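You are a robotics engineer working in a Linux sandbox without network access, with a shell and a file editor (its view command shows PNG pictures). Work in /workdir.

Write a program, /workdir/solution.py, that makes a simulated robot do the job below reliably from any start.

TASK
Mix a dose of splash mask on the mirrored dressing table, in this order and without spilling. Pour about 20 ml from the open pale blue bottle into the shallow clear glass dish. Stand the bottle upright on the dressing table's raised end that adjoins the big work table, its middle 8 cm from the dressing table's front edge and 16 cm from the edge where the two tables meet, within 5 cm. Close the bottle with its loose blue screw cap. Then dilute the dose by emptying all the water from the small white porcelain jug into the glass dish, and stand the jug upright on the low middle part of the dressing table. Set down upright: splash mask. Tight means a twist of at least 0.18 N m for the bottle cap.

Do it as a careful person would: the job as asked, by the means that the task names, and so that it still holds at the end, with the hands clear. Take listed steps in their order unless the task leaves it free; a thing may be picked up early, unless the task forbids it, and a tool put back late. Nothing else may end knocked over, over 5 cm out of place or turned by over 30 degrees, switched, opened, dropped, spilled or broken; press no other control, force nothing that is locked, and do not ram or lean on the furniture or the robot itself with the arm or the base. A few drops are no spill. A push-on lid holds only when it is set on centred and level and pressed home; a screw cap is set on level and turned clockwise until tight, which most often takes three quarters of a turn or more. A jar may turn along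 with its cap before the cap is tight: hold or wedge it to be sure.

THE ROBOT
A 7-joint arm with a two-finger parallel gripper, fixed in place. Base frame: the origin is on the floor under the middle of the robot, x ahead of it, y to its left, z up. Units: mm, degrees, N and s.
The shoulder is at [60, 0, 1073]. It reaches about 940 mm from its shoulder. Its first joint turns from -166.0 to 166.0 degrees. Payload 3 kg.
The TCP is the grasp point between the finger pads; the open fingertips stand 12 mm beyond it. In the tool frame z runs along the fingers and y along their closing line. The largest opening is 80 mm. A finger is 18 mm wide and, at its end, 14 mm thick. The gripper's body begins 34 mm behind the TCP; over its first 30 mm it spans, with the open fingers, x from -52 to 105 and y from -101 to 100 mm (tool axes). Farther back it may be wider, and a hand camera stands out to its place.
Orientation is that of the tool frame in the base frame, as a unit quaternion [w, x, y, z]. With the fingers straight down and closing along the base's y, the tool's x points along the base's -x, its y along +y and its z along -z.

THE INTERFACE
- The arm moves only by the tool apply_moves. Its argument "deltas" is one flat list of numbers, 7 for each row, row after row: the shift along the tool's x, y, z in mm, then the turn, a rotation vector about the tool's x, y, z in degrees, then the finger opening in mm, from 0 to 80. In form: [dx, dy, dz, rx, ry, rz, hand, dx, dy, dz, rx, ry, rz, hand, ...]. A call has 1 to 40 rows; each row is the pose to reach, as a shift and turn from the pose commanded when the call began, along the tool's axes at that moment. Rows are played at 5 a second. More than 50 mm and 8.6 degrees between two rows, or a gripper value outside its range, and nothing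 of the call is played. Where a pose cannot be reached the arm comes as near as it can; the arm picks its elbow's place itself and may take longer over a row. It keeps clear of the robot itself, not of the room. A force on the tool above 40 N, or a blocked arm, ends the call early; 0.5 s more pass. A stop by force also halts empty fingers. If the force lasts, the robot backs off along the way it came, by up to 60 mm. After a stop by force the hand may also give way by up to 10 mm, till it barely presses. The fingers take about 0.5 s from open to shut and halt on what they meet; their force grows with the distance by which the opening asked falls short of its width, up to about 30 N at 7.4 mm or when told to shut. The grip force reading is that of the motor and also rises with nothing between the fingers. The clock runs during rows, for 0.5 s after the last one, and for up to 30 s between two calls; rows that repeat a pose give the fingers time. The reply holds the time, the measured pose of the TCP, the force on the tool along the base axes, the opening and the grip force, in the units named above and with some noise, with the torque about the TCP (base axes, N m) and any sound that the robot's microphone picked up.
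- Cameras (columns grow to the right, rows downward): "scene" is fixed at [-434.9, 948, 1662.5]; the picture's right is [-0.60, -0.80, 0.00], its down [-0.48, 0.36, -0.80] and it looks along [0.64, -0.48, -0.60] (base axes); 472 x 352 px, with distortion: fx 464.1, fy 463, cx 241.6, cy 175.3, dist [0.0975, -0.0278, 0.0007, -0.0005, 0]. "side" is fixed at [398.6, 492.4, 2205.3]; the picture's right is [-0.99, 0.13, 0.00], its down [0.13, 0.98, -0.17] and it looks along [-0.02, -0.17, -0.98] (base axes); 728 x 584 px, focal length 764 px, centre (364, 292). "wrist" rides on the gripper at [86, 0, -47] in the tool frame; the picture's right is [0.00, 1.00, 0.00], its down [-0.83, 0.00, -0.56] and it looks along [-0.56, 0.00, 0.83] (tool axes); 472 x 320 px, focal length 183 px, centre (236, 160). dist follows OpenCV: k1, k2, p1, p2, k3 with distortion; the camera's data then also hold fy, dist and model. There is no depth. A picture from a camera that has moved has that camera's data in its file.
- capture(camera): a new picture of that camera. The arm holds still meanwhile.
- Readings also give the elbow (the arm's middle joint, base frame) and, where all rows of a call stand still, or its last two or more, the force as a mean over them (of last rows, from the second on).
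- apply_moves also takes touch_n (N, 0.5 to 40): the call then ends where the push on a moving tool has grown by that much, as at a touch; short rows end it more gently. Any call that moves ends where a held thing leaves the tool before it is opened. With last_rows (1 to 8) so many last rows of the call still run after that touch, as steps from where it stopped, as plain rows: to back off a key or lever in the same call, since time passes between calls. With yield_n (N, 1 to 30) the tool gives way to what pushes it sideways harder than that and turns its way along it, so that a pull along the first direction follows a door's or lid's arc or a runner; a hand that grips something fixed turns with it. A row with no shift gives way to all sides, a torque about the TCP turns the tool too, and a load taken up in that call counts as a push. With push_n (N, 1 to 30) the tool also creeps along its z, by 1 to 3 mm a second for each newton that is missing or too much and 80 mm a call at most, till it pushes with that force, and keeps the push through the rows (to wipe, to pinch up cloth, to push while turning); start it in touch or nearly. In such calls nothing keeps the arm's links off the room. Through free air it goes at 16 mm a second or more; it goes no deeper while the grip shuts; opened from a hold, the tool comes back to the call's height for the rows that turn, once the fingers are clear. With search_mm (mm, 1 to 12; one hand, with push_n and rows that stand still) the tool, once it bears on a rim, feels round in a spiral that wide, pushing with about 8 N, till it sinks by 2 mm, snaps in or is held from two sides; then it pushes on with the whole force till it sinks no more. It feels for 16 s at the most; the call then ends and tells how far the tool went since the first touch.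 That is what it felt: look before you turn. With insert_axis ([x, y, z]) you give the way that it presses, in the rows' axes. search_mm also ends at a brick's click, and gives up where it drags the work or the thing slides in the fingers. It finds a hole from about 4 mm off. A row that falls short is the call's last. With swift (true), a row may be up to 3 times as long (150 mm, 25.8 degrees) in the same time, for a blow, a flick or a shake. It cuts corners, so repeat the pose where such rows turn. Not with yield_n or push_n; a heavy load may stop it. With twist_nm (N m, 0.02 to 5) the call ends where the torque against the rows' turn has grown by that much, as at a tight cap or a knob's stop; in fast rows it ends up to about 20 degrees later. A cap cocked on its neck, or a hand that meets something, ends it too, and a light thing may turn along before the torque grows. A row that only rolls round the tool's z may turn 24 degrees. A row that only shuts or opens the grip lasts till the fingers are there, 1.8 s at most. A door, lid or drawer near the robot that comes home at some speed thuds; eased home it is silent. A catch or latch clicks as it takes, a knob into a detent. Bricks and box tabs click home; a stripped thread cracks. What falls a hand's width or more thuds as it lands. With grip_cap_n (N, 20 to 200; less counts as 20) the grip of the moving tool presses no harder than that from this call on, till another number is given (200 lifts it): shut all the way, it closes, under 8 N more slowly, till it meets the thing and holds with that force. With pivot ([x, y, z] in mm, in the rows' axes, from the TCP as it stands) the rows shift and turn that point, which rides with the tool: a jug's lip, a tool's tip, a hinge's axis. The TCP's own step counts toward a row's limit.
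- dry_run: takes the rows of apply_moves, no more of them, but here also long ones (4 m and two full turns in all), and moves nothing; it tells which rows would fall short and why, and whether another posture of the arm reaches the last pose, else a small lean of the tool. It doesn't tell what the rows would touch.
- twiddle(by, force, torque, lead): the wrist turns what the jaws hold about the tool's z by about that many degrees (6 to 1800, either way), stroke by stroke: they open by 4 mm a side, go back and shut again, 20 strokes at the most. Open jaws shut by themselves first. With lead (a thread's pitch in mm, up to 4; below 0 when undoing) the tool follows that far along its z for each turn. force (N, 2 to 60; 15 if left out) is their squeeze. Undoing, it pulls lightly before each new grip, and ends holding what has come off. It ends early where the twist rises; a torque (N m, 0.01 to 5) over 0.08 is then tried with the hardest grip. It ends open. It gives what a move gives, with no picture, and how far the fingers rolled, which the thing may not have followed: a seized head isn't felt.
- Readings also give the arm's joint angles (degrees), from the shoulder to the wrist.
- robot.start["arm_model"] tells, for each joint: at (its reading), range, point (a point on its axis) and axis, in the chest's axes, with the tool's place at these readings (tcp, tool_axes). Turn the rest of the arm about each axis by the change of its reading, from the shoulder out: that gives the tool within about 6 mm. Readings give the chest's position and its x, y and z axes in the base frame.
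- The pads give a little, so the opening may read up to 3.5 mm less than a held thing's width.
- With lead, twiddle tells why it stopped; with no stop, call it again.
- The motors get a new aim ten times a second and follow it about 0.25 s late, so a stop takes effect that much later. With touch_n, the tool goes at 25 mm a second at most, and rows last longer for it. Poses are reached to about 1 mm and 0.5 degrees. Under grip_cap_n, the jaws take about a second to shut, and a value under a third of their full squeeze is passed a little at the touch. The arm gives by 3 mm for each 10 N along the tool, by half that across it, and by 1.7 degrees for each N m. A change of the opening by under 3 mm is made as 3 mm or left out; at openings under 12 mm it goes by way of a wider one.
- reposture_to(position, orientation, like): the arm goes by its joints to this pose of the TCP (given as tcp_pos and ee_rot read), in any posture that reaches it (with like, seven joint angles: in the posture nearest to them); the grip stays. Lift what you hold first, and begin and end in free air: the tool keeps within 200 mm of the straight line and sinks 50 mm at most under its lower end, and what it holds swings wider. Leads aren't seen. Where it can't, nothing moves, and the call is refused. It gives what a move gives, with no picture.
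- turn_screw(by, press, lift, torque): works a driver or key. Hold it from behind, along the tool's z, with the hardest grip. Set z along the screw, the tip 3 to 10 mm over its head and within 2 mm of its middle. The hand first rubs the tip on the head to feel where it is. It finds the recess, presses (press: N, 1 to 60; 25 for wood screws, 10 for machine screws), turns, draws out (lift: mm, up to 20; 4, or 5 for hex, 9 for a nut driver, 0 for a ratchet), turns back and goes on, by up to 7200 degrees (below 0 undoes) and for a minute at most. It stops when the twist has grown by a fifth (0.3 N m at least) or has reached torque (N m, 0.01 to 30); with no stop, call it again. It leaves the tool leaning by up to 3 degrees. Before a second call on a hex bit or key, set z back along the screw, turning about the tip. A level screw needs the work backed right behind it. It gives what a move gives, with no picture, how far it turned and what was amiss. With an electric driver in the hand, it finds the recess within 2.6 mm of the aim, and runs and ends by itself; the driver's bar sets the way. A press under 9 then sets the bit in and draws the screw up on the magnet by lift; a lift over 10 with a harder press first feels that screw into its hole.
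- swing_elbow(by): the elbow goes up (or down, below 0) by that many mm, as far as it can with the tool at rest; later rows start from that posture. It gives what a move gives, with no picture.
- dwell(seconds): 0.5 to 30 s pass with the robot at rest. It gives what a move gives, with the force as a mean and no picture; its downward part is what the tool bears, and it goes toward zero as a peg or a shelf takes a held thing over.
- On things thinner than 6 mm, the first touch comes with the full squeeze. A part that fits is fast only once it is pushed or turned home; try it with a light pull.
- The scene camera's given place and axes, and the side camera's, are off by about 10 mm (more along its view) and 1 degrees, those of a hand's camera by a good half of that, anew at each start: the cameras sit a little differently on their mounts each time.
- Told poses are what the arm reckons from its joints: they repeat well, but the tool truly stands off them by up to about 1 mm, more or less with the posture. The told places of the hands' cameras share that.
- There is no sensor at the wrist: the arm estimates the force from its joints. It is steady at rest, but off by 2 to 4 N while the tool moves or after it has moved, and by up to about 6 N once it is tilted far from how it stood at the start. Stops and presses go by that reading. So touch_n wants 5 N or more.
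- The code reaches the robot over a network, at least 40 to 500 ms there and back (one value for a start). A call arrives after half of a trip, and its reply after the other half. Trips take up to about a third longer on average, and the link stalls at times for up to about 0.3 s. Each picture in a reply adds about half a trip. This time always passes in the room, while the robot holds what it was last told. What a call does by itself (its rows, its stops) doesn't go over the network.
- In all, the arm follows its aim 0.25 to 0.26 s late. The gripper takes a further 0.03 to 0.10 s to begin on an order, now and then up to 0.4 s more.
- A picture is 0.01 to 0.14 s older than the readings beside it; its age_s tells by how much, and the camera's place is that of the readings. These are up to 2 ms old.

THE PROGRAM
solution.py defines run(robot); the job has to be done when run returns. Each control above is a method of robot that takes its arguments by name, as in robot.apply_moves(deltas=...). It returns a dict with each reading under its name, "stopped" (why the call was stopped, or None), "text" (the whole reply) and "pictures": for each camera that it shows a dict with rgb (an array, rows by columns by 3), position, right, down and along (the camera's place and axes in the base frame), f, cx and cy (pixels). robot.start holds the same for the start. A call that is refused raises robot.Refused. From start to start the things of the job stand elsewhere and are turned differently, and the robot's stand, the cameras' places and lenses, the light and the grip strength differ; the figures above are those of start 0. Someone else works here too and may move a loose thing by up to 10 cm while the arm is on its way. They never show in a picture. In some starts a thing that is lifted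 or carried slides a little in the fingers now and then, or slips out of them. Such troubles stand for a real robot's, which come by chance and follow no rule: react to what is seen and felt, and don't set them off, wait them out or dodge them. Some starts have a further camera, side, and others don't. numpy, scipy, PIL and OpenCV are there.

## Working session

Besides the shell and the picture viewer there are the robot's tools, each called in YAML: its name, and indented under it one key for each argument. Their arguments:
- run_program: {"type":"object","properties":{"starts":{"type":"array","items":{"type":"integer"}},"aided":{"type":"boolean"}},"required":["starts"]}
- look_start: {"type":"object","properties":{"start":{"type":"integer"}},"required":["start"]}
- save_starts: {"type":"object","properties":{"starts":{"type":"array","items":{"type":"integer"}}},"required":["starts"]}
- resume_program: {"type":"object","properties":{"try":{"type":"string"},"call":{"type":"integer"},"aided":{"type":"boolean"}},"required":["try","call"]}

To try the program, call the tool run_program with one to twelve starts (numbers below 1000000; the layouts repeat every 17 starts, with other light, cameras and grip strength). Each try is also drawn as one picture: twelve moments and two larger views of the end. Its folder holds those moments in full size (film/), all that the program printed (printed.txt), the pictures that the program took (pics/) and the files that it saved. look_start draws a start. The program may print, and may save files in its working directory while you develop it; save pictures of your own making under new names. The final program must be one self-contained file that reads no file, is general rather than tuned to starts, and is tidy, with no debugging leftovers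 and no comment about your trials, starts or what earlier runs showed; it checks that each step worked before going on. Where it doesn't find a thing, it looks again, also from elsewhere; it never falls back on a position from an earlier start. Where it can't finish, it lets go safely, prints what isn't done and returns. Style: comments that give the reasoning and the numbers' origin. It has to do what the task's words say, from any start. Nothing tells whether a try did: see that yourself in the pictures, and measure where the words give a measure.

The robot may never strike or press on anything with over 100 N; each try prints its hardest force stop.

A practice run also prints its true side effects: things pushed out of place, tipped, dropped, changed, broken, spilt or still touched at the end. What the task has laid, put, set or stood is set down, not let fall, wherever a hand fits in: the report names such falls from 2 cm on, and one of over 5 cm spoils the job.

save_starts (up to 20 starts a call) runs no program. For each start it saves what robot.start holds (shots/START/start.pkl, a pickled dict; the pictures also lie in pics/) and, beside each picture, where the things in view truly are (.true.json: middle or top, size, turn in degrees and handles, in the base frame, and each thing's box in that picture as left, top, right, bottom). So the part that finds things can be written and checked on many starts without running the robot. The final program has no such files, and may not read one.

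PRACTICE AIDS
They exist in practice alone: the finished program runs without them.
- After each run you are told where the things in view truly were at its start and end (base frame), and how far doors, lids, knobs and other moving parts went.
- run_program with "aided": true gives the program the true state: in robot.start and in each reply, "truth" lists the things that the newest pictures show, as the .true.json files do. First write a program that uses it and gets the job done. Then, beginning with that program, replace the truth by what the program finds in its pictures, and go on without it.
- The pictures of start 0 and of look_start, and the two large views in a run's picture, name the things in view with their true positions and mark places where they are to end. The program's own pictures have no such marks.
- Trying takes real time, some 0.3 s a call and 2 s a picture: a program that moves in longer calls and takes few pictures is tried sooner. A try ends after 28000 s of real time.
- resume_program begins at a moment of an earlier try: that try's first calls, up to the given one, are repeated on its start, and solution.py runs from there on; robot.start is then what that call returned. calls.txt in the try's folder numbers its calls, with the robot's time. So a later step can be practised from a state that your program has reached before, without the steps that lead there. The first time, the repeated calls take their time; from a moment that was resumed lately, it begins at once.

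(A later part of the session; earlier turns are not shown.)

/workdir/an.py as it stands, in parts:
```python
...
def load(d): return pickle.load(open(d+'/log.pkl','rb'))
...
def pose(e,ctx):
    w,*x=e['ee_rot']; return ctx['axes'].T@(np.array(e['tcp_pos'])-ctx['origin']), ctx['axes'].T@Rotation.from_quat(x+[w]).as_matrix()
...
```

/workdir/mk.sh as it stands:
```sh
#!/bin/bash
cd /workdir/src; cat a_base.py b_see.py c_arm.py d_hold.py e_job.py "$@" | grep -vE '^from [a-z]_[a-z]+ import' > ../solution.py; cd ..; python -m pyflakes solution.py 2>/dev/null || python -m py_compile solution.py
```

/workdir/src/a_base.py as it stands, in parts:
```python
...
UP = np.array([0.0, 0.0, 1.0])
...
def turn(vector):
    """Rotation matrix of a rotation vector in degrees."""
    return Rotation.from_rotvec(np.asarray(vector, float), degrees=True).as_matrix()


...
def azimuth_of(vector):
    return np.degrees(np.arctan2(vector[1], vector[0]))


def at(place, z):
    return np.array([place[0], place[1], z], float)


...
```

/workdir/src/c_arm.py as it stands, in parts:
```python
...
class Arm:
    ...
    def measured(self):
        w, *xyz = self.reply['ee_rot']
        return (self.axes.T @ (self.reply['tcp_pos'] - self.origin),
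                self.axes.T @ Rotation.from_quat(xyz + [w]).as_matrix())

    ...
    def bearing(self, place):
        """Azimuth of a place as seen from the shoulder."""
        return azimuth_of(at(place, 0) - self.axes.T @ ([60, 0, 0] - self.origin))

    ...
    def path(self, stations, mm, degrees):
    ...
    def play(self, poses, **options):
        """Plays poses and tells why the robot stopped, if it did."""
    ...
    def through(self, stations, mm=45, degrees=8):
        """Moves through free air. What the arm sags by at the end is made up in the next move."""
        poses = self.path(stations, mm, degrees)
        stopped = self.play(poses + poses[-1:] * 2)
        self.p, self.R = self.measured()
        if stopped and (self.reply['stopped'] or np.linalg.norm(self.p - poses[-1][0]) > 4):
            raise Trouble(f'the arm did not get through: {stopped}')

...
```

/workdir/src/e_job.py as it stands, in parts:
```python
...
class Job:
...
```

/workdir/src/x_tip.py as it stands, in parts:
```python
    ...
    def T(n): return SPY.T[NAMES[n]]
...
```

```bash
cd /workdir && cat src/e_job.py && cat src/z_dev.py src/x_dry.py src/x_tip.py
```

```text
from d_hold import *
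# ---------------------------------------------------------------------------------------- the job

GOAL = np.array([80, -160, HIGH])     # from the task: 8 cm from the front edge, 16 cm from the seam
STAGE = np.array([78, -655, LOW])     # free ground on the low part, between the sachet and the incense holder


def note(*a, **k):
    pass


class Job:
    def __init__(self, robot):
        self.robot, self.arm = robot, Arm(robot)
        self.calibration = Calibration()
        self.places = {}
        self.hold = None

    # Finding

    def learn(self, views):
        """Improves the camera's calibration by new views."""
        arm = self.arm
        if len(self.calibration.marks) < 20:
            for view in views:
                self.calibration.add(view)
            arm.mount = self.calibration.solve()
            for view in views + [mark[0] for mark in self.calibration.marks]:
                view.place(arm.mount, arm.origin, arm.axes)

    def survey(self):
        arm, views = self.arm, []
        for azimuths in ((80, 40, 0, -40), (-80, -120, 120)):
            for azimuth in azimuths:
                sweep = np.linspace(arm.bearing(arm.p), azimuth, 8)[1:]
                arm.through([(430 * heading(a) + 1200 * UP, a, 0) for a in sweep])
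                views.append(arm.look())
            match, yaw, corner = find_table(views)
            if match > 0.47:
                break
        else:
            raise Trouble('the dressing table is not in sight')
        arm.shift_frame(yaw, corner)
        # Along the table, and then leaning: only views at different leans fix the camera's mount.
        for station in (((40, -760, 1030), -15, 0), ((60, -560, 1020), 20, 0), ((40, -330, 1030), -10, 0),
                        ((70, -150, 1060), 40, 0), ((-30, -40, 1030), 140, 60), ((10, -290, 1020), 120, 40)):
            arm.travel(np.array(station[0], float), *station[1:])
            views.append(arm.look())
        self.learn(views)
        arm.shift_frame(*fit_table(views))
        for view in views:
            view.place(arm.mount, arm.origin, arm.axes)
        for thing in (BOTTLE, CAP, DISH, JUG):
            self.places[thing], score = search(views[4:], thing)
            note('coarse', thing, self.places[thing], score)

    def circle(self, spot, height):
        """Three views from over a spot, a third of a turn apart, so that the camera's errors cancel."""
        arm = self.arm
        azimuths = arm.bearing(spot) + np.array([-75, 45, 165])
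        if arm.azimuth > azimuths[1]:
            azimuths = azimuths[::-1]
        if apart(arm.p, spot) < 25 and abs(arm.lean) < 2:
            arm.go(at(spot, height), lean=0)
        else:
            arm.travel(at(spot, height), np.clip(arm.azimuth, azimuths.min(), azimuths.max()))
        views = []
        for azimuth in azimuths:
            arm.roll(azimuth)
            views.append(arm.look())
        self.learn(views)
        return views

    def locate(self, thing):
        """Finds a thing from close by: first where it was last seen, then all over its region."""
        x0, x1, y0, y1 = thing.region
        last = self.places[thing]
        spots = [last] + sorted((np.array([x, y, 0]) for x in (x0 + 50, x1 - 70) for y in np.arange(y0 + 70, y1, 140)),
                                key=lambda spot: apart(spot, last))
        visited = []
        while spots and len(visited) < 14:
            visited.append(spots.pop(0))
            views = self.circle(visited[-1], thing.hover)
            place, score = search(views, thing, visited[-1], 130)
            note('close', thing, place, score)
            if score >= thing.sure and apart(place, visited[-1]) < 15:
                if thing is not DISH:
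                    place = at(climb(lambda x: ring_score(views, x, thing.radius), at(place, thing.top), 1)[0], thing.ground)
                self.places[thing] = place
                note('fine', thing, place, score)
                return views
            if score >= 0.6 * thing.sure and all(apart(place, spot) >= 15 for spot in visited):
                spots.insert(0, place)
        raise Trouble(f'the {thing.name} is not to be found')

    def still_there(self, thing):
        """A last look before the fingers go round a thing."""
        place, score = search([self.arm.look()], thing, self.places[thing], 15)
        note('last', thing, place, score)
        return score > 0.8 * thing.sure and apart(place, self.places[thing]) < 4

    # Taking and setting down

    def take(self, thing, width):
        """Shuts the fingers and checks by their opening that they have the thing."""
        opening = self.arm.grip(0)
        note('take', thing, opening)
        if abs(opening - width) > 3:
            raise Trouble(f'the fingers shut to {opening} mm on the {thing.name}')
        self.hold = Hold(thing, self.arm, self.places[thing])

    def take_from_above(self, thing, azimuth, depth, width):
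        arm, place = self.arm, self.places[thing]
        arm.hand = width + 26
        arm.roll(azimuth)
        arm.go(at(place, thing.top + 30), azimuth, 0)
        if not self.still_there(thing):
            raise Trouble(f'the {thing.name} has been moved')
        arm.aim(at(place, thing.top - depth), azimuth)
        self.take(thing, width)

    def take_from_side(self, thing, azimuth, lean):
        arm, shape = self.arm, SHAPES[thing]
        along = hanging(azimuth, lean)[:, 2]
        # The jug's neck is taken short of its axis, which keeps the fingertips out of the water's way.
        grasp = self.places[thing] + shape.waist * UP + (8 * heading(azimuth) if thing is JUG else 0)
        arm.hand = shape.width + 30
        arm.travel(grasp - 85 * along, azimuth, lean)
        for gap in (45, 0):
            if not self.still_there(thing):
                raise Trouble(f'the {thing.name} has been moved')
            arm.go(grasp - gap * along, azimuth, lean, mm=15)
        arm.go(grasp, azimuth, lean)
        self.take(thing, shape.width)

    def check_hold(self):
        arm, hold = self.arm, self.hold
        view = arm.look()
        note('hold', hold, view, arm.p, arm.R, arm.reply['opening'])
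        if arm.reply['opening'] < hold.opening - 6:
            self.hold = None
            raise Trouble(f'the {hold.thing.name} has slipped out')

    def set_down(self, place, azimuth):
        """Sets the held thing upright on a place by touch, lets go and backs off along the fingers."""
        arm, hold = self.arm, self.hold
        arm.go(*hold.standing(place + 12 * UP, azimuth), mm=15)
        self.check_hold()
        station = hold.standing(place, azimuth)
        arm.go(station[0] + 6 * UP, *station[1:], mm=15)
        if not arm.touch_down(station[0][2] - 15):
            raise Trouble(f'nothing bears the {hold.thing.name}')
        note('touched', arm.p[2] - station[0][2])
        self.places[hold.thing] = at(arm.p + arm.R @ hold.foot, hold.thing.ground)
        self.let_go()

    def let_go(self):
        arm = self.arm
        arm.grip(min(80, arm.reply['opening'] + 28))
        self.hold = None
        arm.go(arm.p - 60 * arm.R[:, 2], mm=15)

    # The steps

    def pour_dose(self):
        arm = self.arm
        self.locate(DISH)
        self.locate(BOTTLE)
        bottle = self.places[BOTTLE]
        # Near the books the hand has to come more squarely, or its left end would meet them.
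        azimuth = np.interp(bottle[0], [185, 205], [150, 165])
        self.take_from_side(BOTTLE, azimuth, 75)
        hold = self.hold
        self.check_hold()
        arm.go(*hold.standing(bottle + 10 * UP, azimuth), mm=5)
        self.check_hold()
        arm.go(*hold.standing(bottle + 42 * UP, azimuth), mm=15)
        self.check_hold()
        azimuth = 135
        lip = self.places[DISH] + 5 * heading(azimuth)
        stations = [hold.pouring(lip, azimuth, tilt) for tilt in range(0, 51, 10)]
        arm.through([(at(stations[0][0], arm.p[2]), *stations[0][1:])] + stations[1:], mm=20, degrees=5)
        self.check_hold()
        views = [arm.look()]
        arm.go(*hold.pouring(lip, azimuth, 62), mm=20, degrees=5)
        views.append(arm.look())
        note('dish', DISH, *search(views, DISH, self.places[DISH], 110))
        tilt, ml = 70.0, 0
        while tilt < 110:
            arm.go(*hold.pouring(lip, azimuth, tilt), degrees=1)
            self.robot.dwell(seconds=0.5 if ml == 0 else 1.5)
            view = arm.look()
            radius, strength = pool_radius(view, self.places[DISH])
            ml = np.interp(radius, [24, 27, 30, 33, 36], [3, 7, 15, 25, 37]) if strength > 0.5 else 0
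            note('pool', tilt, radius, strength, ml)
            if ml > 18.5:
                break
            tilt += np.clip((20 - ml) / 8, 0.4, 1.5)
        arm.through([hold.pouring(lip, azimuth, t) for t in (tilt - 8, 70, 62)], mm=20, degrees=4)
        note('pool', 62, *pool_radius(arm.look(), self.places[DISH]), 0)
        arm.through([hold.pouring(lip, azimuth, t) for t in range(50, -1, -10)], mm=20, degrees=5)

    def stand_bottle(self):
        arm, hold = self.arm, self.hold
        self.check_hold()
        arm.go(*hold.standing(at(arm.p + arm.R @ hold.foot, HIGH + 15), 135), mm=15)
        self.set_down(GOAL, 135)

    def close_bottle(self):
        arm = self.arm
        self.locate(CAP)
        cap = self.places[CAP]
        # The hand is thinnest opposite the camera, so that side faces the bottle.
        lowest = arm.bearing(cap) - 105
        azimuth = np.clip((azimuth_of(self.places[BOTTLE] - cap) - lowest + 25) % 360 + lowest - 25, lowest, lowest + 300)
        self.take_from_above(CAP, azimuth, 11, 24.8)
        hold = self.hold
        self.check_hold()
        arm.go(at(arm.p, 990), mm=30)
        self.check_hold()
        self.locate(BOTTLE)
        self.check_hold()
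        mouth = at(self.places[BOTTLE], BOTTLE.top)
        azimuth = arm.bearing(mouth) + 190
        arm.roll(azimuth)
        for hop in [np.zeros(3)] + [r * heading(a) for r, n in ((1.1, 6), (2.2, 12)) for a in np.arange(n) * 360 / n]:
            place = hold.standing(mouth + hop, azimuth)[0]
            arm.aim(place + 4 * UP, azimuth)
            arm.touch_down(place[2] - 25)
            note('hop', hop, arm.p - place)
            if arm.p[2] < place[2] - 5:
                break
        else:
            raise Trouble('the cap does not go onto the neck')
        heights = []
        for stroke in range(2):
            for _ in range(3):
                arm.play(arm.rolled(-80, 12), push_n=10)
                arm.p, arm.R = arm.measured()
                heights.append(arm.p[2])
            arm.go(arm.p + 0 * UP)
            arm.grip(45)
            arm.roll(azimuth)
            arm.grip(0)
        note('screwed', heights)
        arm.grip(45)
        self.hold = None
        arm.go(at(arm.p, 930.5))
        arm.grip(0)
        for stroke in range(4):
            for _ in range(10):
                arm.play([(arm.p, arm.R)] * 3)
                push = arm.reply['force'][2]
                if push > 36:
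                    break
                arm.play([(arm.p - min(8, 0.45 * (37.2 - push)) * UP, arm.R)])
            stopped = arm.play(arm.rolled(-15, 3))
            note('tighten', push, arm.reply['force'], arm.measured()[0], stopped)
            note('shot', arm.look())
        arm.play([(at(arm.p, z), arm.R) for z in np.linspace(arm.p[2], arm.measured()[0][2], 4)])
        self.let_go()

    def empty_jug(self):
        arm = self.arm
        self.locate(DISH)
        views = self.locate(JUG)
        jug = self.places[JUG]
        handle = find_handle(views, jug)
        note('handle', handle)
        azimuth = 100
        start = (handle - azimuth) % 180 + azimuth - 180
        self.take_from_above(JUG, start, 6.5, 36.5)
        hold = self.hold
        self.check_hold()
        end = start + (azimuth - handle + 180 - 90 * np.sign(np.cos(np.radians(handle - start)))) % 360 - 180 + 90 * np.sign(np.cos(np.radians(handle - start)))
        arm.go(*hold.standing(jug + 10 * UP, start), mm=5)
        self.check_hold()
        arm.through([hold.standing(at([STAGE[0], jug[1]], LOW + 10), start), hold.standing(STAGE + 10 * UP, start),
                     hold.standing(STAGE + 10 * UP, end)], mm=15, degrees=6)
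        self.set_down(STAGE, end)
        self.take_from_side(JUG, azimuth, 78)
        hold = self.hold
        self.check_hold()
        arm.go(*hold.standing(self.places[JUG] + 10 * UP, azimuth), mm=5)
        self.check_hold()
        dish, ahead = self.places[DISH], -heading(azimuth)
        way_in = [hold.pouring(dish + far * ahead, azimuth, tilt)
                  for tilt, far in ((0, 260), (20, 190), (40, 120), (55, 60), (65, 25))]
        arm.through([hold.standing(self.places[JUG] + 42 * UP, azimuth)] + way_in, mm=20, degrees=5)
        self.check_hold()
        note('dish', DISH, *search([arm.look()], DISH, self.places[DISH], 110))
        tilts = range(75, 151, 5)
        pour = [hold.pouring(dish + np.interp(tilt, [75, 90, 140], [5, -4, 0]) * ahead, azimuth, tilt) for tilt in tilts]
        for k in range(0, len(pour), 4):
            arm.through(pour[k:k + 4], degrees=1.3)
            self.check_hold()
        self.robot.dwell(seconds=3)
        self.check_hold()
        arm.through(pour[::-2] + way_in[::-1], mm=20, degrees=5)

    def stand_jug(self):
        self.check_hold()
        self.arm.go(*self.hold.standing(STAGE + 42 * UP, 100), mm=20)
        self.set_down(STAGE, 100)
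        self.arm.go(at(self.arm.p, TRAVEL))


def run(robot):
    job = Job(robot)
    try:
        for step in (job.survey, job.pour_dose, job.stand_bottle, job.close_bottle, job.empty_jug, job.stand_jug):
            step()
    except Trouble as trouble:
        print('not done:', step.__name__, trouble)

# ======== development wrapper
import pickle, time, traceback
LOG = []
NAMES = {'bottle': 'splash mask bottle', 'cap': 'bottle cap', 'dish': 'crystal dish', 'jug': 'small porcelain jug'}
class Spy:
    def __init__(s, robot):
        s.robot, s.start, s.Refused, s.n, s.T = robot, robot.start, robot.Refused, 0, {}
        s.see(robot.start); s.last = robot.start
    def see(s, r):
        s.T.update({t['name']: t for t in r.get('truth', [])})
    def __getattr__(s, name):
        def call(**k):
            r = getattr(s.robot, name)(**k); s.n += 1; s.see(r)
            if 'tcp_pos' in r: s.last = r
            e = {a: b for a, b in r.items() if a not in ('truth', 'pictures')}
            e['truth'] = {t['name']: t for t in r.get('truth', [])}
            if r.get('pictures') and name == 'capture': e['picture'] = list(r['pictures'].values())[0]
            LOG.append(('call', s.n, name, {a: b for a, b in k.items() if a != 'deltas'}, e))
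            return r
        return call
def note(tag, *a):
    arm = JOB.arm
    def plain(x):
        if isinstance(x, Thing): return x.name
        if isinstance(x, Hold): return dict(thing=x.thing.name, foot=x.foot.copy(), upright=x.upright, opening=x.opening)
        if isinstance(x, View): return None
        return x
    LOG.append(('note', SPY.n, tag, [plain(x) for x in a], dict(origin=arm.origin, axes=arm.axes, mount=arm.mount.copy(), T=dict(SPY.T))))
_init = Job.__init__
def _spy_init(self, robot):
    global JOB
    JOB = self; _init(self, robot)
Job.__init__ = _spy_init
_run = run
def run(robot):
    global SPY
    SPY = Spy(robot)
    try:
        (DEV if 'DEV' in globals() else _run)(SPY)
    except Exception:
        print(traceback.format_exc()[-900:])
    pickle.dump(({k: v for k, v in robot.start.items()}, LOG), open('log.pkl', 'wb'))

def DEV(robot):
    """Everything but the pours (the vessels are tilted to 62 only)."""
    global pool_radius
    pool_radius = lambda v, d: (33, 1)
    _p = Hold.pouring
    Hold.pouring = lambda s, lip, az, t: _p(s, lip, az, min(t, 70))
    _run(robot)

def DEV(robot):
    job = Job(robot); arm = job.arm
    arm.hand = 45; arm.play([(arm.p, arm.R)])
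    arm.play([(arm.p + 20 * UP, arm.R), (arm.p + 40 * UP, arm.R)] + [(arm.p + 45 * UP, arm.R)] * 3); arm.p, arm.R = arm.measured()
    az0 = arm.bearing(arm.p) + 130; out = []
    def T(n): return SPY.T[NAMES[n]]
    def rel(): return (T('cap')['yaw'] - T('bottle')['yaw'] + 180) % 360 - 180
    for F, opening in ((0, 19), (18, 19), (28, 19), (37.5, 19), (0, 19), (37.5, 21.5), (37.5, 15)):
        c = np.array(T('cap')['centre']); arm.hand = 45
        arm.play(arm.path([(at(c, 975), arm.azimuth, 0)], 20, 8)); arm.roll(az0 + 10); arm.roll(az0)
        arm.grip(opening); arm.play(arm.path([(at(c, 963), az0, 0)], 4, 8))
        if F:
            for _ in range(12):
                arm.play([(arm.p, arm.R)] * 3); push = arm.reply['force'][2]
                if push > F - 1.2: break
                arm.play([(arm.p - max(1.1, min(7, 0.42 * (F - push))) * UP, arm.R)])
        D = []; y0 = T('cap')['yaw']
        for k in range(30):
            s = arm.play([(arm.p, arm.R @ turn([0, 0, 3]))]); r = arm.reply
            D.append([r['ft_torque'][2], *r['force'], r['tcp_pos'][2], rel(), (y0 - T('cap')['yaw']) % 360, T('bottle')['tilt'], arm.measured()[1][2, 0] * 57.3, arm.measured()[1][2, 1] * 57.3])
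            if s: print('stop', s[:60]); break
        D = np.array(D); out.append(D)
        print(F, opening, arm.reply['opening'], D[6:].mean(0).round(3), 'rel', D[::4, 5], 'turned', D[-1, 6], np.array(T('cap')['centre']) - c)
        arm.play(arm.path([(at(arm.p, 975), arm.azimuth, 0)], 4, 8))
    pickle.dump(out, open('out.pkl', 'wb'))
np.set_printoptions(suppress=True, linewidth=200)
```

View /workdir/start0/pics/000_scene.png

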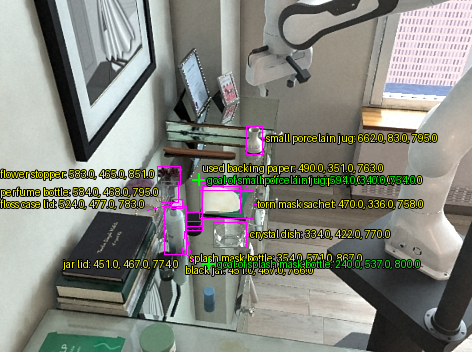

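```bash
cd /workdir && ls runs | tail -30 && ls runs/020_start4 && cat an.py calls.py q3.py mont.py && cat shots/4/pics/*scene.true.json | python -c "
import json,sys
d=json.load(sys.stdin)
for t in (d if isinstance(d,list) else d.get('things',d)):
    if any(k in t['name'] for k in ('bottle','cap','dish','jug')): print(t)
"
```

```text
010_start4
011_start4
012_start4
013_start4
014_start4
015_start4
016_start4
017_start0
017_start1
017_start2
017_start3
017_start5
017_start6
017_start7
017_start8
017_start9
018_start10
018_start11
018_start12
018_start13
018_start14
018_start15
018_start16
018_start21
018_start25
019_start4
020_start0
020_start4
021_start0
022_start4
calls.txt
film
film.png
log.pkl
pics
printed.txt
solution.py
import pickle,sys,glob,numpy as np
sys.path.insert(0,'src')
from d_hold import *
NAMES = {'bottle': 'splash mask bottle', 'cap': 'bottle cap', 'dish': 'crystal dish', 'jug': 'small porcelain jug'}
np.set_printoptions(suppress=True,precision=1,linewidth=200)
def load(d): return pickle.load(open(d+'/log.pkl','rb'))
def true_place(T,n,ctx):
    t=T.get(NAMES[n])
    if not t: return np.full(3,np.nan)
    c=np.array(t['centre'])
    if n=='jug': c=c+5.5*heading(t['yaw'])
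    return ctx['axes'].T@(c-ctx['origin'])
def pose(e,ctx):
    w,*x=e['ee_rot']; return ctx['axes'].T@(np.array(e['tcp_pos'])-ctx['origin']), ctx['axes'].T@Rotation.from_quat(x+[w]).as_matrix()
def fmt(x):
    if isinstance(x,(float,np.floating)): return '%.2f'%x
    if isinstance(x,(list,tuple)): return '['+' '.join(fmt(y) for y in x)+']'
    return str(x)[:70]
def show(d,tags=None):
    st,L=load(d); print('==',d); clock=0
    for e in L:
        if e[0]=='call':
            r=e[4]; clock=r.get('clock',clock)
            if (not tags or 'stop' in tags) and ((r['stopped'] and 'touch_n' not in e[3]) or 'out of reach' in r['text']): print(e[1],'STOP',r['stopped'],[l for l in r['text'].split('\n') if 'reach' in l],r.get('joint angles'))
            continue
        _,n,tag,a,ctx=e; T=ctx['T']
        if tags and tag not in tags: continue
        s=f'{n} {clock:.0f}s {tag} '
        if tag in('coarse','close','fine','last','dish'):
            s+=f'{a[0]} {a[1][:2]} err {(a[1]-true_place(T,a[0],ctx))[:2]} score {a[2]:.2f}'
        elif tag=='hold':
            h,_,p,R,o=a[:5]; t=T.get(NAMES[h['thing']]); th={'bottle':BOTTLE,'jug':JUG,'cap':CAP}[h['thing']]
            A=hanging(180,h['upright']).T; c=h['foot']+A@[5.5 if h['thing']=='jug' and h['upright']>40 else 0,0,th.height/2]
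            if t:
                tc=ctx['axes'].T@(np.array(t['centre'])-ctx['origin'])
                if h['thing']=='jug': tc=true_place(T,'jug',ctx) if h['upright']<40 else tc; c=h['foot']+A@[-5.5 if h['upright']>40 else 0,0,th.height/2]
                s+=f"{h['thing']} true-belief {R.T@(tc-p)-c} tilt {t['tilt']} belief {np.degrees(np.arccos((R@A)[2,2])):.1f} open {o} "+' '.join(fmt(x) for x in a[5:])
        elif tag=='shot':
            b,c=T[NAMES['bottle']],T[NAMES['cap']]; s+=f"{b['centre']} {c['centre']} yaw {c['yaw']} rel {(c['yaw']-b['yaw']+180)%360-180} tilt {b['tilt']}"
        elif tag=='handle':
            s+=f"{a[0]} true {(T[NAMES['jug']]['yaw']+180-azimuth_of(ctx['axes'][:,0])+180)%360-180:.0f}"
        else: s+=' '.join(fmt(x) for x in a)
        print(s)
def views_of(L,nums,ctx=None):
    if ctx is None: ctx=[e[4] for e in L if e[0]=='note'][-1]
    return [View(e[4]['picture']).place(ctx['mount'],ctx['origin'],ctx['axes']) for e in L if e[0]=='call' and e[1] in nums and 'picture' in e[4]]
if __name__=='__main__':
    for d in sorted(glob.glob('runs/'+sys.argv[1])): show(d,sys.argv[2:] or None)
from an import *
d,a,b=sys.argv[1],int(sys.argv[2]),int(sys.argv[3])
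st,L=load('runs/'+d); ctx=[e[4] for e in L if e[0]=='note'][0]
for e in L:
    if e[0]=='call' and a<=e[1]<=b:
        r=e[4]
        if 'tcp_pos' in r:
            p,R=pose(r,ctx); print(e[1],e[2][:5],list(e[3].values()) or '',r['clock'],p,'az %.1f lean %.1f roll %.1f'%((azimuth_of(R[:,1])-90+120)%360-120,np.degrees(np.arctan2(R[2,0],-R[2,2])),np.degrees(R[2,1])),'F',ctx['axes'].T@r['force'],'o',r['opening'],np.round(r['joint angles']).astype(int).tolist(),(r['stopped'] or '')[:20])
        elif len(sys.argv)>4: print(e[1],e[2])
from an import *
d,a,b=sys.argv[1],int(sys.argv[2]),int(sys.argv[3])
st,L=load('runs/'+d); ctx=[e[4] for e in L if e[0]=='note'][0]
for e in L:
    if e[0]=='call' and a<=e[1]<=b and 'tcp_pos' in e[4] and ('touch_n' in e[3] or 'push_n' in e[3] or len(sys.argv)>4):
        r=e[4]; T=r['truth']
        print(e[1],r['tcp_pos'],[(T[NAMES[k]]['centre'],T[NAMES[k]]['yaw'],T[NAMES[k]]['tilt']) for k in ('bottle','cap') if NAMES[k] in T])
import pickle,sys,cv2,numpy as np
def mont(ims,cols,path,sc=1):
    h=max(i.shape[0] for i in ims); w=max(i.shape[1] for i in ims)
    rows=(len(ims)+cols-1)//cols
    M=np.zeros((rows*h,cols*w,3),np.uint8)
    for k,i in enumerate(ims):
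        r,c=divmod(k,cols); M[r*h:r*h+i.shape[0],c*w:c*w+i.shape[1]]=i if i.ndim==3 else i[...,None]
    if sc!=1: M=cv2.resize(M,None,fx=sc,fy=sc,interpolation=cv2.INTER_CUBIC if sc>1 else cv2.INTER_AREA)
    cv2.imwrite(path,M[...,::-1])
if __name__=='__main__':
    for cam in ('scene','wrist','side'):
        ims=[]
        for s in range(17):
            d=pickle.load(open(f'shots/{s}/start.pkl','rb'))
            im=d['pictures'][cam]['rgb'].copy(); cv2.putText(im,str(s),(5,20),0,0.7,(255,0,0),2); ims.append(im)
        mont(ims[:9],3,f'v/{cam}_a.png',0.7 if cam=='side' else 1);mont(ims[9:],3,f'v/{cam}_b.png',0.7 if cam=='side' else 1)
{'name': 'splash mask bottle', 'centre': [735.0, 230.0, 867.0], 'size': [44.0, 44.0, 134.0], 'yaw': -150.0, 'tilt': 0, 'foot_top_z': [800.0, 934.0], 'box': [294, 88, 312, 122]}
{'name': 'crystal dish', 'centre': [632.0, 94.0, 770.0], 'size': [88.0, 86.0, 31.0], 'yaw': -158.0, 'tilt': 0, 'foot_top_z': [754.0, 785.0], 'box': [261, 139, 286, 161]}
{'name': 'small porcelain jug', 'centre': [629.0, -320.0, 795.0], 'size': [71.0, 60.0, 82.0], 'yaw': -108.0, 'tilt': 0, 'foot_top_z': [754.0, 836.0], 'box': [266, 252, 288, 282]}
{'name': 'bottle cap', 'centre': [640.0, 350.0, 815.0], 'size': [25.0, 25.0, 30.0], 'yaw': 180.0, 'tilt': 0, 'foot_top_z': [800.0, 830.0], 'box': [270, 86, 277, 97]}
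```

```bash
cd /workdir && python -c "
import pickle,numpy as np
np.set_printoptions(suppress=True,precision=2,linewidth=220)
o=pickle.load(open('runs/022_start4/out.pkl','rb'))
for D in o:
    print('Tz',D[:,0]); print('  Fz %.1f'%D[6:,3].mean(),'rel',D[:,5].astype(int).tolist(),'turned',D[::3,6])
st,L=pickle.load(open('runs/022_start4/log.pkl','rb'))
print(L[40][4]['text'])
print(L[41][4]['text'])
"; cat runs/022_start4/printed.txt | cut -c1-260
```

```text
Tz [ 0.3   0.31  0.18  0.21  0.33  0.07  0.27  0.26  0.31  0.34  0.3   0.07  0.12  0.15  0.06 -0.01  0.03  0.25  0.02  0.06  0.09  0.09  0.17  0.27  0.14  0.16  0.24  0.19  0.18  0.09]
  Fz 0.7 rel [-64, -64, -64, -64, -64, -64, -64, -64, -64, -64, -64, -64, -64, -64, -64, -64, -64, -64, -64, -64, -64, -64, -64, -64, -64, -64, -64, -64, -64, -64] turned [0. 0. 0. 0. 0. 0. 0. 0. 0. 0.]
Tz [ 0.12  0.33  0.06  0.19  0.1   0.29  0.31  0.25  0.14  0.27  0.28  0.35  0.38  0.19  0.17  0.18  0.09  0.38  0.19  0.21 -0.04  0.18  0.26  0.19  0.22  0.26  0.11  0.34  0.15  0.3 ]
  Fz 18.0 rel [-64, -66, -66, -66, -67, -67, -67, -67, -67, -66, -66, -67, -66, -67, -66, -66, -67, -67, -67, -67, -67, -67, -67, -67, -67, -67, -67, -67, -67, -67] turned [ 3. 11. 21. 29. 38. 47. 56. 65. 74. 82.]
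Tz [0.37 0.27 0.23 0.38 0.12 0.24 0.24 0.05 0.41 0.44 0.28 0.34 0.32 0.24 0.15 0.13 0.33 0.25 0.14 0.24 0.13 0.19 0.19 0.26 0.17 0.13 0.29 0.28 0.43 0.18]
  Fz 28.3 rel [-67, -68, -69, -71, -71, -72, -72, -72, -73, -73, -73, -73, -73, -72, -73, -73, -73, -73, -73, -73, -73, -73, -73, -73, -73, -73, -73, -73, -73, -73] turned [ 2. 11. 20. 29. 38. 46. 55. 64. 73. 81.]
Tz [0.35 0.23 0.2  0.42 0.22 0.23 0.16 0.39 0.3  0.17 0.15 0.31 0.27 0.38 0.55 0.29 0.39 0.31 0.17 0.22 0.17 0.26 0.34 0.38 0.45 0.42 0.06 0.02 0.23 0.33]
  Fz 37.2 rel [-73, -73, -73, -75, -75, -75, -76, -76, -76, -76, -76, -77, -77, -77, -77, -77, -77, -77, -77, -77, -78, -78, -77, -77, -77, -78, -77, -77, -77, -77] turned [ 3. 12. 19. 28. 35. 42. 51. 59. 67. 75.]
Tz [ 0.25  0.07  0.02  0.2   0.35  0.17  0.06  0.03  0.06  0.1   0.09  0.04  0.12 -0.02 -0.02  0.    0.03  0.14  0.22  0.16  0.07  0.05  0.02  0.22  0.17  0.15  0.11  0.13  0.12  0.34]
  Fz 0.6 rel [-78, -78, -78, -78, -78, -78, -78, -78, -78, -78, -78, -78, -78, -78, -78, -78, -78, -78, -78, -78, -78, -78, -78, -78, -78, -78, -78, -78, -78, -78] turned [0. 0. 0. 0. 0. 0. 0. 0. 0. 0.]
Tz [0.12 0.34 0.2  0.57 0.42 0.35 0.33 0.3  0.49 0.47 0.32 0.38 0.29 0.25 0.43 0.48 0.46 0.29 0.39 0.39 0.42 0.41 0.39 0.34 0.29 0.44 0.23 0.43 0.41 0.35]
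  Fz 37.2 rel [-78, -77, -78, -78, -77, -78, -78, -77, -78, -78, -77, -78, -78, -77, -78, -78, -77, -78, -78, -78, -78, -78, -78, -77, -78, -77, -77, -78, -78, -78] turned [ 3. 10. 18. 27. 34. 41. 48. 55. 63. 71.]
Tz [0.29 0.1  0.11 0.2  0.26 0.36 0.22 0.18 0.28 0.14 0.16 0.28 0.47 0.22 0.24 0.27 0.3  0.17 0.17 0.3  0.13 0.19 0.13 0.28 0.38 0.46 0.21 0.24 0.36 0.24]
  Fz 37.4 rel [-78, -78, -78, -77, -78, -78, -78, -78, -78, -78, -78, -77, -78, -78, -78, -78, -78, -78, -77, -77, -78, -78, -78, -78, -78, -78, -78, -78, -78, -78] turned [ 3. 11. 21. 30. 39. 47. 56. 65. 74. 83.]
clock: 219.3
tcp_pos: [646.2, 258.2, 974.7]
ee_rot: [-0.003, -0.53, 0.848, 0.0]
force: [-0.2, 0.3, 0.7]
mean force: [-0.18, 0.3, 0.71]
ft_torque: [0.11, 0.37, -0.01]
opening: 44.9
grasp_force: 0.1
joint angles: [51.4, 24.7, -31.0, 103.4, 15.0, 56.4, -49.7]
elbow: [216.0, 127.0, 1331.0]
joints allow a turn about the tool's z of: [190.0, -170.0]
chest position: [-0.0, 0.1, 1073.1]
chest axes: [[1.0, 0.0, 0.0], [0.0, 1.0, 0.0], [0.0, 0.0, 1.0]]
clock: 221.2
tcp_pos: [646.1, 258.0, 974.8]
ee_rot: [0.003, 0.99, -0.138, -0.001]
force: [0.7, 0.1, 1.4]
ft_torque: [0.05, 0.37, 0.17]
opening: 44.9
grasp_force: 0.0
joint angles: [39.2, 22.4, -17.0, 103.7, 7.4, 55.4, -145.0]
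elbow: [225.1, 102.9, 1334.9]
joints allow a turn about the tool's z of: [290.0, -70.0]
chest position: [-0.0, 0.1, 1073.1]
chest axes: [[1.0, 0.0, 0.0], [0.0, 1.0, 0.0], [0.0, 0.0, 1.0]]
0 19 18.9 [  0.16    0.196  -0.029   0.712 962.842 -64.      0.      0.      0.147   0.227] rel [-64. -64. -64. -64. -64. -64. -64. -64.] turned 0.0 [0. 0. 0.]
18 19 19.1 [  0.223   0.379  -0.167  17.979 958.971 -66.792  54.458   0.      0.098  -0.174] rel [-64. -67. -67. -66. -67. -67. -67. -67.] turned 88.0 [2. 0. 0.]
28 19 19.1 [  0.242   0.517  -0.35   28.304 958.975 -72.875  53.542   0.     -0.003  -0.507] rel [-67. -71. -73. -73. -73. -73. -73. -73.] turned 87.0 [3. 0. 0.]
37.5 19 19.1 [  0.28    0.146  -0.238  37.192 958.8   -76.917  49.708   0.     -0.277  -0.708] rel [-73. -75. -76. -77. -77. -78. -77. -77.] turned 81.0 [4. 2. 0.]
0 19 18.9 [  0.1     0.667  -0.196   0.6   962.713 -78.      0.      0.      0.135   0.301] rel [-78. -78. -78. -78. -78. -78. -78. -78.] turned 0.0 [0. 0. 0.]
37.5 21.5 21.0 [  0.374   0.096  -0.742  37.233 958.796 -77.708  47.042   0.     -0.174  -0.589] rel [-78. -77. -78. -78. -77. -78. -78. -78.] turned 77.0 [4. 2. 0.]
37.5 15 15.1 [  0.251  -0.492  -0.95   37.392 959.042 -77.875  54.833   0.     -0.071  -0.529] rel [-78. -78. -78. -78. -78. -78. -78. -78.] turned 89.0 [4. 0. 0.]
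```

```bash
cd /workdir && cat > q6.py <<'E'
from an import *
np.set_printoptions(suppress=True,precision=2,linewidth=220)
st,L=load('runs/022_start4')
ctx=dict(axes=np.eye(3),origin=np.zeros(3))
az=[];F=[];j=[]
for e in L:
    if e[0]=='call' and 'tcp_pos' in e[4]:
        p,R=pose(e[4],ctx); az.append(azimuth_of(R[:,1])); F.append(e[4]['force'][2]); j.append(e[4]['joint angles'])
az=np.degrees(np.unwrap(np.radians(az)))
d=np.diff(az)
runs=[];k=0
while k<len(d):
    if abs(d[k]+3)<0.8:
        m=k
        while m<len(d) and abs(d[m]+3)<0.8: m+=1
        if m-k>20: runs.append((k,m))
        k=m
    else: k+=1
for k,m in runs:
    lag=az[k:m+1]-az[runs[0][0]]+3*np.arange(m-k+1)
    lag=(lag+180)%360-180
    print('F %.0f'%np.mean(F[k+2:m]),m-k,'mean %.3f'%lag[7:].mean(),lag)
E
python q6.py
```

```text
F 1 30 mean -0.008 [ 0.    0.05 -0.14  0.1   0.09 -0.2  -0.03 -0.12  0.22 -0.06  0.07 -0.16  0.17  0.02 -0.13  0.23  0.02 -0.07  0.15  0.07  0.15  0.15  0.07 -0.09 -0.17 -0.11 -0.21  0.02 -0.1  -0.24 -0.07]
F 18 30 mean 0.186 [-0.    0.05  0.33  0.32  0.31  0.05  0.11  0.24  0.22  0.19  0.32  0.35 -0.09  0.08  0.35  0.14  0.11  0.25  0.24  0.31  0.15  0.31 -0.09  0.07  0.15  0.14  0.21  0.18  0.32  0.17  0.12]
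F 28 30 mean 0.309 [-0.11  0.19  0.22  0.32  0.46  0.16  0.07  0.24  0.22  0.4   0.22  0.35  0.27  0.34  0.19  0.3   0.28  0.41  0.24  0.31  0.39  0.15  0.39  0.23  0.47  0.21  0.37  0.34  0.22  0.42  0.44]
F 37 30 mean 0.506 [0.14 0.3  0.44 0.58 0.46 0.42 0.48 0.5  0.48 0.4  0.48 0.71 0.42 0.43 0.44 0.3  0.59 0.5  0.56 0.55 0.63 0.47 0.39 0.39 0.47 0.62 0.62 0.59 0.47 0.58 0.53]
F 1 30 mean 0.014 [-0.11  0.05 -0.03 -0.15 -0.05 -0.2  -0.03 -0.12  0.11 -0.06 -0.04 -0.16  0.01  0.02  0.19 -0.02  0.28  0.09 -0.17  0.23  0.15 -0.1  -0.25  0.07  0.15 -0.11  0.05 -0.14 -0.03  0.01  0.18]
F 37 30 mean 0.414 [-0.22  0.05  0.33  0.57  0.46  0.41  0.58  0.5   0.47  0.65  0.48  0.61  0.52  0.43  0.35  0.39  0.53  0.25  0.32  0.23  0.63  0.23  0.39  0.23  0.47  0.3   0.37  0.34  0.64  0.17  0.44]
F 37 30 mean 0.428 [0.14 0.19 0.69 0.47 0.57 0.52 0.33 0.45 0.48 0.04 0.48 0.45 0.58 0.43 0.19 0.39 0.6  0.5  0.4  0.31 0.31 0.47 0.39 0.55 0.31 0.46 0.37 0.5  0.48 0.58 0.53]
```

```bash
cd /workdir && cat > q7.py <<'E'
from an import *
st,L=load('runs/020_start4'); ctx=[e[4] for e in L if e[0]=='note'][-1]
print(ctx['origin'],azimuth_of(ctx['axes'][:,0]))
for n,t in ctx['T'].items(): print(n,ctx['axes'].T@(np.array(t['centre'])-ctx['origin']),t['size'])
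E
python q7.py; python -c "
from PIL import Image
im=Image.open('/workdir/shots/4/pics/000_side.png'); im.save('/workdir/v/a.png')"
```

```text
[564.9 417.1   0. ] -0.12680098287748864
splash mask bottle [  81.5 -159.   867. ] [44.0, 44.0, 134.0]
crystal dish [  67.8 -323.   770. ] [88.0, 86.0, 31.0]Traceback (most recent call last):
  File "/workdir/q7.py", line 4, in <module>
    for n,t in ctx['T'].items(): print(n,ctx['axes'].T@(np.array(t['centre'])-ctx['origin']),t['size'])
                                                                 ~^^^^^^^^^^
KeyError: 'centre'
```

View /workdir/v/a.png

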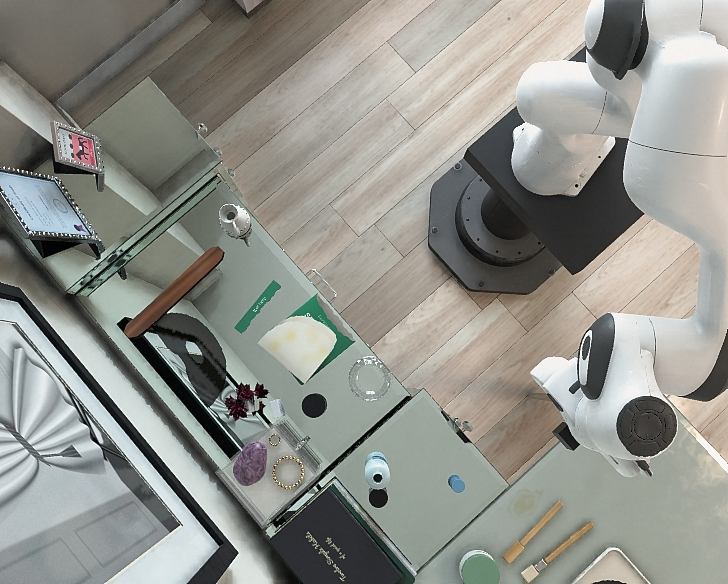

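```bash
cd /workdir && cat > src/x_comp.py <<'E'

def DEV(robot):
    job = Job(robot); arm = job.arm; out = []
    c = np.array([335, 487, 0.]); az0 = arm.bearing(c) + 60
    arm.through([(at(c, 1000), az0, 0), (at(c, 830), az0, 0)])
    for F, sign in ((0, 1), (0, -1), (30, 1), (30, -1), (15, 1), (15, -1), (0, 1), (0, -1)):
        arm.play(arm.path([(at(c, 825), az0, 0)], 10, 8)); arm.play(arm.path([(at(c, 816), az0, 0)], 4, 8))
        if F:
            for _ in range(12):
                arm.play([(arm.p, arm.R)] * 3); push = arm.reply['force'][2]
                if push > F - 1.2: break
                arm.play([(arm.p - max(1.1, min(5, 0.3 * (F - push))) * UP, arm.R)])
        D = []
        for k in range(30):
            s = arm.play([(arm.p, arm.R @ turn([0, 0, 2 * sign]))]); r = arm.reply
            lag = Rotation.from_matrix(arm.measured()[1].T @ arm.R).as_rotvec(degrees=True)
            D.append([r['ft_torque'][2], lag[2], *r['force'], r['tcp_pos'][2]])
            if s: print('stop', s[:60]); break
        D = np.array(D); out.append(D)
        print(F, sign, D[6:].mean(0).round(3))
    arm.play(arm.path([(at(c, 900), az0, 0)], 10, 8))
np.set_printoptions(suppress=True, linewidth=200)
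E
./mk.sh z_dev.py x_comp.py
```

```text
(no output)
```

run_program:
  starts: [4]
  aided: true

```text
start 4: the program ran to its end; ended at 224 s after 230 calls; force stops 4, the hardest at 40 N; side effects: none; picture: runs/023_start4/film.png
truly, at the start (base frame, mm): splash mask bottle middle [735.0, 230.0, 867.0], turned -150.0 degrees; crystal dish middle [632.0, 94.0, 770.0], turned -158.0 degrees; dressing table book end top [650.0, 300.0, 800.0], turned 180.0 degrees; small porcelain jug middle [629.0, -320.0, 795.0], turned -108.0 degrees; dressing table top top [760.0, -130.0, 754.0], turned 180.0 degrees; bottle cap middle [640.0, 350.0, 815.0], turned 180.0 degrees; bamboo stirrer middle [591.0, 510.0, 803.0], turned 3.0 degrees; mask brush middle [580.0, 565.0, 804.0], turned -4.0 degrees; jar lid middle [715.0, 490.0, 839.0], turned -90.0 degrees; clay mask jar middle [715.0, 490.0, 821.0], turned -90.0 degrees; jar lid middle [766.0, 268.0, 829.0], turned -90.0 degrees; small glass jar middle [766.0, 268.0, 816.0], turned -90.0 degrees
truly, at the end (base frame, mm): splash mask bottle middle [735.0, 230.0, 867.0], turned -150.0 degrees; crystal dish middle [632.0, 94.0, 770.0], turned -158.0 degrees; dressing table book end top [650.0, 300.0, 800.0], turned 180.0 degrees; small porcelain jug middle [629.0, -320.0, 795.0], turned -108.0 degrees; dressing table top top [760.0, -130.0, 754.0], turned 180.0 degrees; mask brush middle [580.0, 565.0, 804.0], turned -4.0 degrees; bamboo stirrer middle [591.0, 510.0, 803.0], turned 3.0 degrees; bottle cap middle [640.0, 350.0, 815.0], turned 180.0 degrees; lower mask half middle [564.0, 750.0, 805.0], its own corners [[522.0, 804.0, 804.0], [522.0, 696.0, 804.0], [603.0, 643.0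, 804.0], [603.0, 856.0, 804.0]], 100% lying open; jar lid middle [715.0, 490.0, 839.0], turned -90.0 degrees; clay mask jar middle [715.0, 490.0, 821.0], turned -90.0 degrees; white tray middle [635.0, 750.0, 806.0], turned 180.0 degrees
truly, parts that move: dressing table top left drawer slides from 0 (shut) to 273 (open) mm: 0 at the start, 0 to 0 on the way, 0 at the end
0 1 [  0.092  -0.041   0.529   0.1     0.933 816.433]
0 -1 [  0.083  -0.203   0.579  -0.121   0.679 816.104]
stop stopped in row 1: the force on the tool passed its limit at 
solution.py:898: RuntimeWarning: Mean of empty slice.
  print(F, sign, D[6:].mean(0).round(3))
  ret = um.true_divide(
30 1 [nan nan nan nan nan nan]
stop stopped in row 1: the force on the tool passed its limit at 
30 -1 [nan nan nan nan nan nan]
stop stopped in row 1: the force on the tool passed its limit at 
15 1 [  0.121   0.116   0.825  -2.181  14.306 812.2  ]
15 -1 [  0.008  -0.175  -3.171   1.879  13.371 812.342]
0 1 [  0.165   0.025   0.538   0.196   0.983 816.171]
0 -1 [  0.112  -0.056   0.087  -0.238   0.617 816.192]
```

```bash
cd /workdir && python - <<'E'
from an import *
np.set_printoptions(suppress=True,precision=2,linewidth=220)
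st,L=load('runs/023_start4')
ctx=dict(axes=np.eye(3),origin=np.zeros(3))
for e in L[64:125]:
    r=e[4]; p,R=pose(r,ctx); print(e[1],p,'%.2f'%azimuth_of(R[:,1]),r['force'],r['ft_torque'],(r['stopped'] or '')[:150])
E
```

```text
65 [335.2 487.4 815.4] -89.66 [0.8, 0.5, 0.2] [-0.23, 0.19, 0.03] 
66 [335.1 486.7 824.9] -149.49 [-0.4, -0.5, -0.6] [0.12, 0.14, 0.05] 
67 [335.7 487.  816.6] -149.49 [0.7, -0.2, 1.8] [-0.01, 0.44, 0.31] 
68 [335.6 486.9 816.7] -149.49 [0.7, -0.2, 1.7] [-0.01, 0.45, 0.32] 
69 [335.6 486.9 812.3] -149.49 [0.6, -0.6, 3.9] [-0.21, 0.56, 0.31] 
70 [335.6 487.  812.3] -149.49 [0.3, -0.8, 4.4] [-0.22, 0.56, 0.3] 
71 [335.6 487.  812.3] -149.49 [-2.4, -5.5, 15.5] [-0.18, 0.53, 0.29] 
72 [335.6 487.  812.3] -149.49 [-2.1, -5.0, 15.1] [-0.24, 0.52, 0.29] 
73 [335.6 487.  812.3] -149.49 [-4.7, -9.7, 27.2] [-0.34, 0.58, 0.34] 
74 [335.6 487.  812.3] -149.49 [-4.3, -9.0, 26.3] [-0.34, 0.59, 0.3] 
75 [335.6 487.  812.3] -149.49 [-4.6, -9.5, 28.2] [-0.39, 0.64, 0.3] 
76 [335.6 487.  812.3] -149.49 [-4.8, -9.7, 28.5] [-0.37, 0.6, 0.27] 
77 [335.6 487.  812.3] -149.49 [-5.3, -10.6, 31.0] [-0.38, 0.62, 0.3] 
78 [335.6 487.  812.3] -149.49 [-5.2, -10.5, 30.8] [-0.39, 0.62, 0.3] 
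79 [337.3 488.  812.4] -149.75 [1.2, 0.4, 0.9] [-0.21, 0.52, -0.06] stopped in row 1: the force on the tool passed its limit at 40 N (the readings are from after the stop); the commanded pose is now the measured one
80 [333.4 486.3 824.2] -149.75 [0.4, 0.8, 0.2] [0.07, 0.41, 0.08] 
81 [333.8 487.1 815.2] -149.75 [0.4, 0.3, 1.3] [-0.05, 0.29, 0.09] 
82 [333.7 487.  815.4] -149.75 [0.4, 0.2, 1.2] [-0.06, 0.29, 0.07] 
83 [334.4 487.2 812.3] -149.75 [1.3, -0.1, 5.5] [-0.33, 0.32, 0.02] 
84 [334.4 487.3 812.3] -149.75 [0.1, -2.2, 10.4] [-0.48, 0.43, 0.07] 
85 [334.6 487.5 812.3] -149.75 [-1.9, -2.4, 16.2] [-0.33, 0.31, -0.02] 
86 [334.6 487.5 812.3] -149.75 [-2.0, -2.5, 16.4] [-0.34, 0.3, -0.04] 
87 [334.6 487.5 812.3] -149.75 [-1.9, -5.6, 25.1] [-0.38, 0.33, 0.01] 
88 [334.6 487.5 812.3] -149.75 [-1.9, -5.6, 25.0] [-0.41, 0.33, -0.01] 
89 [334.6 487.5 812.3] -149.75 [-2.3, -6.5, 27.4] [-0.42, 0.35, 0.0] 
90 [334.6 487.5 812.3] -149.75 [-2.2, -6.4, 27.3] [-0.42, 0.37, -0.02] 
91 [334.6 487.5 812.3] -149.75 [-2.8, -7.2, 29.5] [-0.44, 0.37, -0.03] 
92 [334.6 487.5 812.3] -149.75 [-2.8, -7.2, 29.4] [-0.42, 0.34, 0.01] 
93 [335.8 489.3 812.5] -147.64 [0.0, 0.1, 0.6] [-0.12, 0.0, -0.04] stopped in row 1: the force on the tool passed its limit at 40 N (the readings are from after the stop); the commanded pose is now the measured one
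94 [334.8 487.9 824.5] -149.59 [0.8, -0.7, 0.5] [0.1, 0.18, -0.15] 
95 [335.3 488.  815.2] -149.59 [-0.2, -0.4, 0.9] [-0.05, 0.05, 0.36] 
96 [335.3 488.  815.4] -149.59 [-0.2, -0.3, 0.7] [-0.05, 0.07, 0.38] 
97 [335.3 488.2 812.1] -149.59 [-0.3, -0.7, 3.3] [-0.11, -0.07, 0.29] 
98 [335.2 488.2 812.1] -149.59 [-0.5, -0.5, 3.2] [-0.08, -0.07, 0.31] 
99 [335.2 488.3 812.1] -149.59 [-1.8, -1.1, 11.1] [-0.25, 0.13, 0.28] 
100 [335.2 488.3 812.1] -149.59 [-1.8, -1.0, 11.2] [-0.22, 0.1, 0.3] 
101 [335.2 488.3 812.1] -149.59 [-2.3, -1.7, 13.3] [-0.28, 0.12, 0.31] 
102 [335.2 488.3 812.1] -149.59 [-2.2, -1.8, 13.5] [-0.23, 0.14, 0.3] 
103 [335.2 488.3 812.1] -149.59 [-2.7, -2.6, 15.7] [-0.24, 0.13, 0.31] 
104 [335.2 488.3 812.1] -149.59 [-2.7, -2.5, 15.8] [-0.25, 0.16, 0.29] 
105 [336.4 488.6 812.2] -151.34 [1.2, 0.7, 15.0] [-0.52, 0.68, 0.27] 
106 [336.7 488.5 812.2] -153.34 [0.1, -4.0, 15.3] [0.03, -0.37, 0.05] 
107 [337.3 488.4 812.3] -155.41 [0.0, -3.3, 13.3] [0.01, -0.37, -0.05] 
108 [336.9 488.3 812.3] -157.41 [0.9, -4.4, 23.7] [-0.67, 0.93, 0.33] 
109 [337.  488.2 812.3] -159.38 [0.6, -7.3, 19.9] [0.12, -0.38, 0.08] 
110 [336.8 488.  812.3] -161.45 [4.3, -2.4, 14.8] [-0.34, 1.0, 0.28] 
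111 [336.9 488.2 812.3] -163.49 [0.4, -3.5, 15.6] [0.06, -0.35, 0.0] 
112 [337.2 488.  812.3] -165.37 [2.4, -3.5, 15.7] [-0.19, 0.42, 0.2] 
113 [337.  488.1 812.3] -167.34 [3.6, -2.7, 15.1] [-0.1, 0.98, 0.2] 
114 [336.7 488.1 812.1] -169.45 [2.5, -3.5, 15.7] [-0.12, 0.89, 0.32] 
115 [336.9 488.5 812.1] -171.24 [3.2, -3.1, 15.5] [-0.07, 1.01, 0.3] 
116 [337.  488.6 812.1] -173.35 [1.2, -0.5, 14.4] [-0.25, 0.69, 0.28] 
117 [336.2 488.4 812.1] -175.38 [-0.3, -3.5, 17.1] [-0.2, -0.31, -0.14] 
118 [336.6 488.4 812.1] -177.57 [0.1, -3.7, 17.1] [-0.22, 0.82, 0.21] 
119 [336.7 488.5 812.1] -179.19 [0.0, -1.4, 15.6] [-0.33, 0.35, 0.24] 
120 [336.8 488.5 812.1] 178.79 [1.8, 0.0, 12.7] [-0.37, 0.88, 0.05] 
121 [336.3 488.6 812.2] 176.51 [-1.5, -1.7, 13.8] [-0.24, -0.34, 0.04] 
122 [336.3 488.7 812.2] 174.81 [0.3, -2.0, 15.0] [-0.3, 0.0, 0.03] 
123 [336.4 488.5 812.2] 172.71 [-0.1, -2.0, 15.5] [-0.26, 0.88, -0.09] 
124 [336.5 488.3 812.2] 170.92 [-0.3, -2.5, 15.4] [-0.24, 0.29, 0.23] 
125 [335.8 488.5 812.2] 168.72 [-1.0, -1.2, 13.9] [-0.23, -0.25, 0.01] 
```

```bash
cd /workdir && cat > src/x_comp.py <<'E'

def DEV(robot):
    job = Job(robot); arm = job.arm
    c = np.array([400, 385, 0.])
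    arm.through([(at(c, 1000), 90, 0), (at(c, 795), 90, 0)], mm=25)
    for az in (80, 100, 80, 100):
        arm.play(arm.path([(at(c, 795), az, 0), (at(c, 795) + [0, 12, 0], az, 0)], 3, 4))
        D = []
        for k in range(14):
            s = arm.play([(arm.p + [0, 1.2, 0], arm.R)]); r = arm.reply
            lag = Rotation.from_matrix(arm.measured()[1].T @ arm.R).as_rotvec(degrees=True)
            D.append([r['force'][1], r['ft_torque'][2], lag[2]])
            if s or abs(r['force'][1]) > 22: break
        print(az, np.array(D).T.round(2))
        arm.play(arm.path([(at(c, 795), az, 0)], 3, 4))
    arm.play(arm.path([(at(c, 900), 90, 0)], 10, 8))
np.set_printoptions(suppress=True, linewidth=200)
E
./mk.sh z_dev.py x_comp.py
```

```text
(no output)
```

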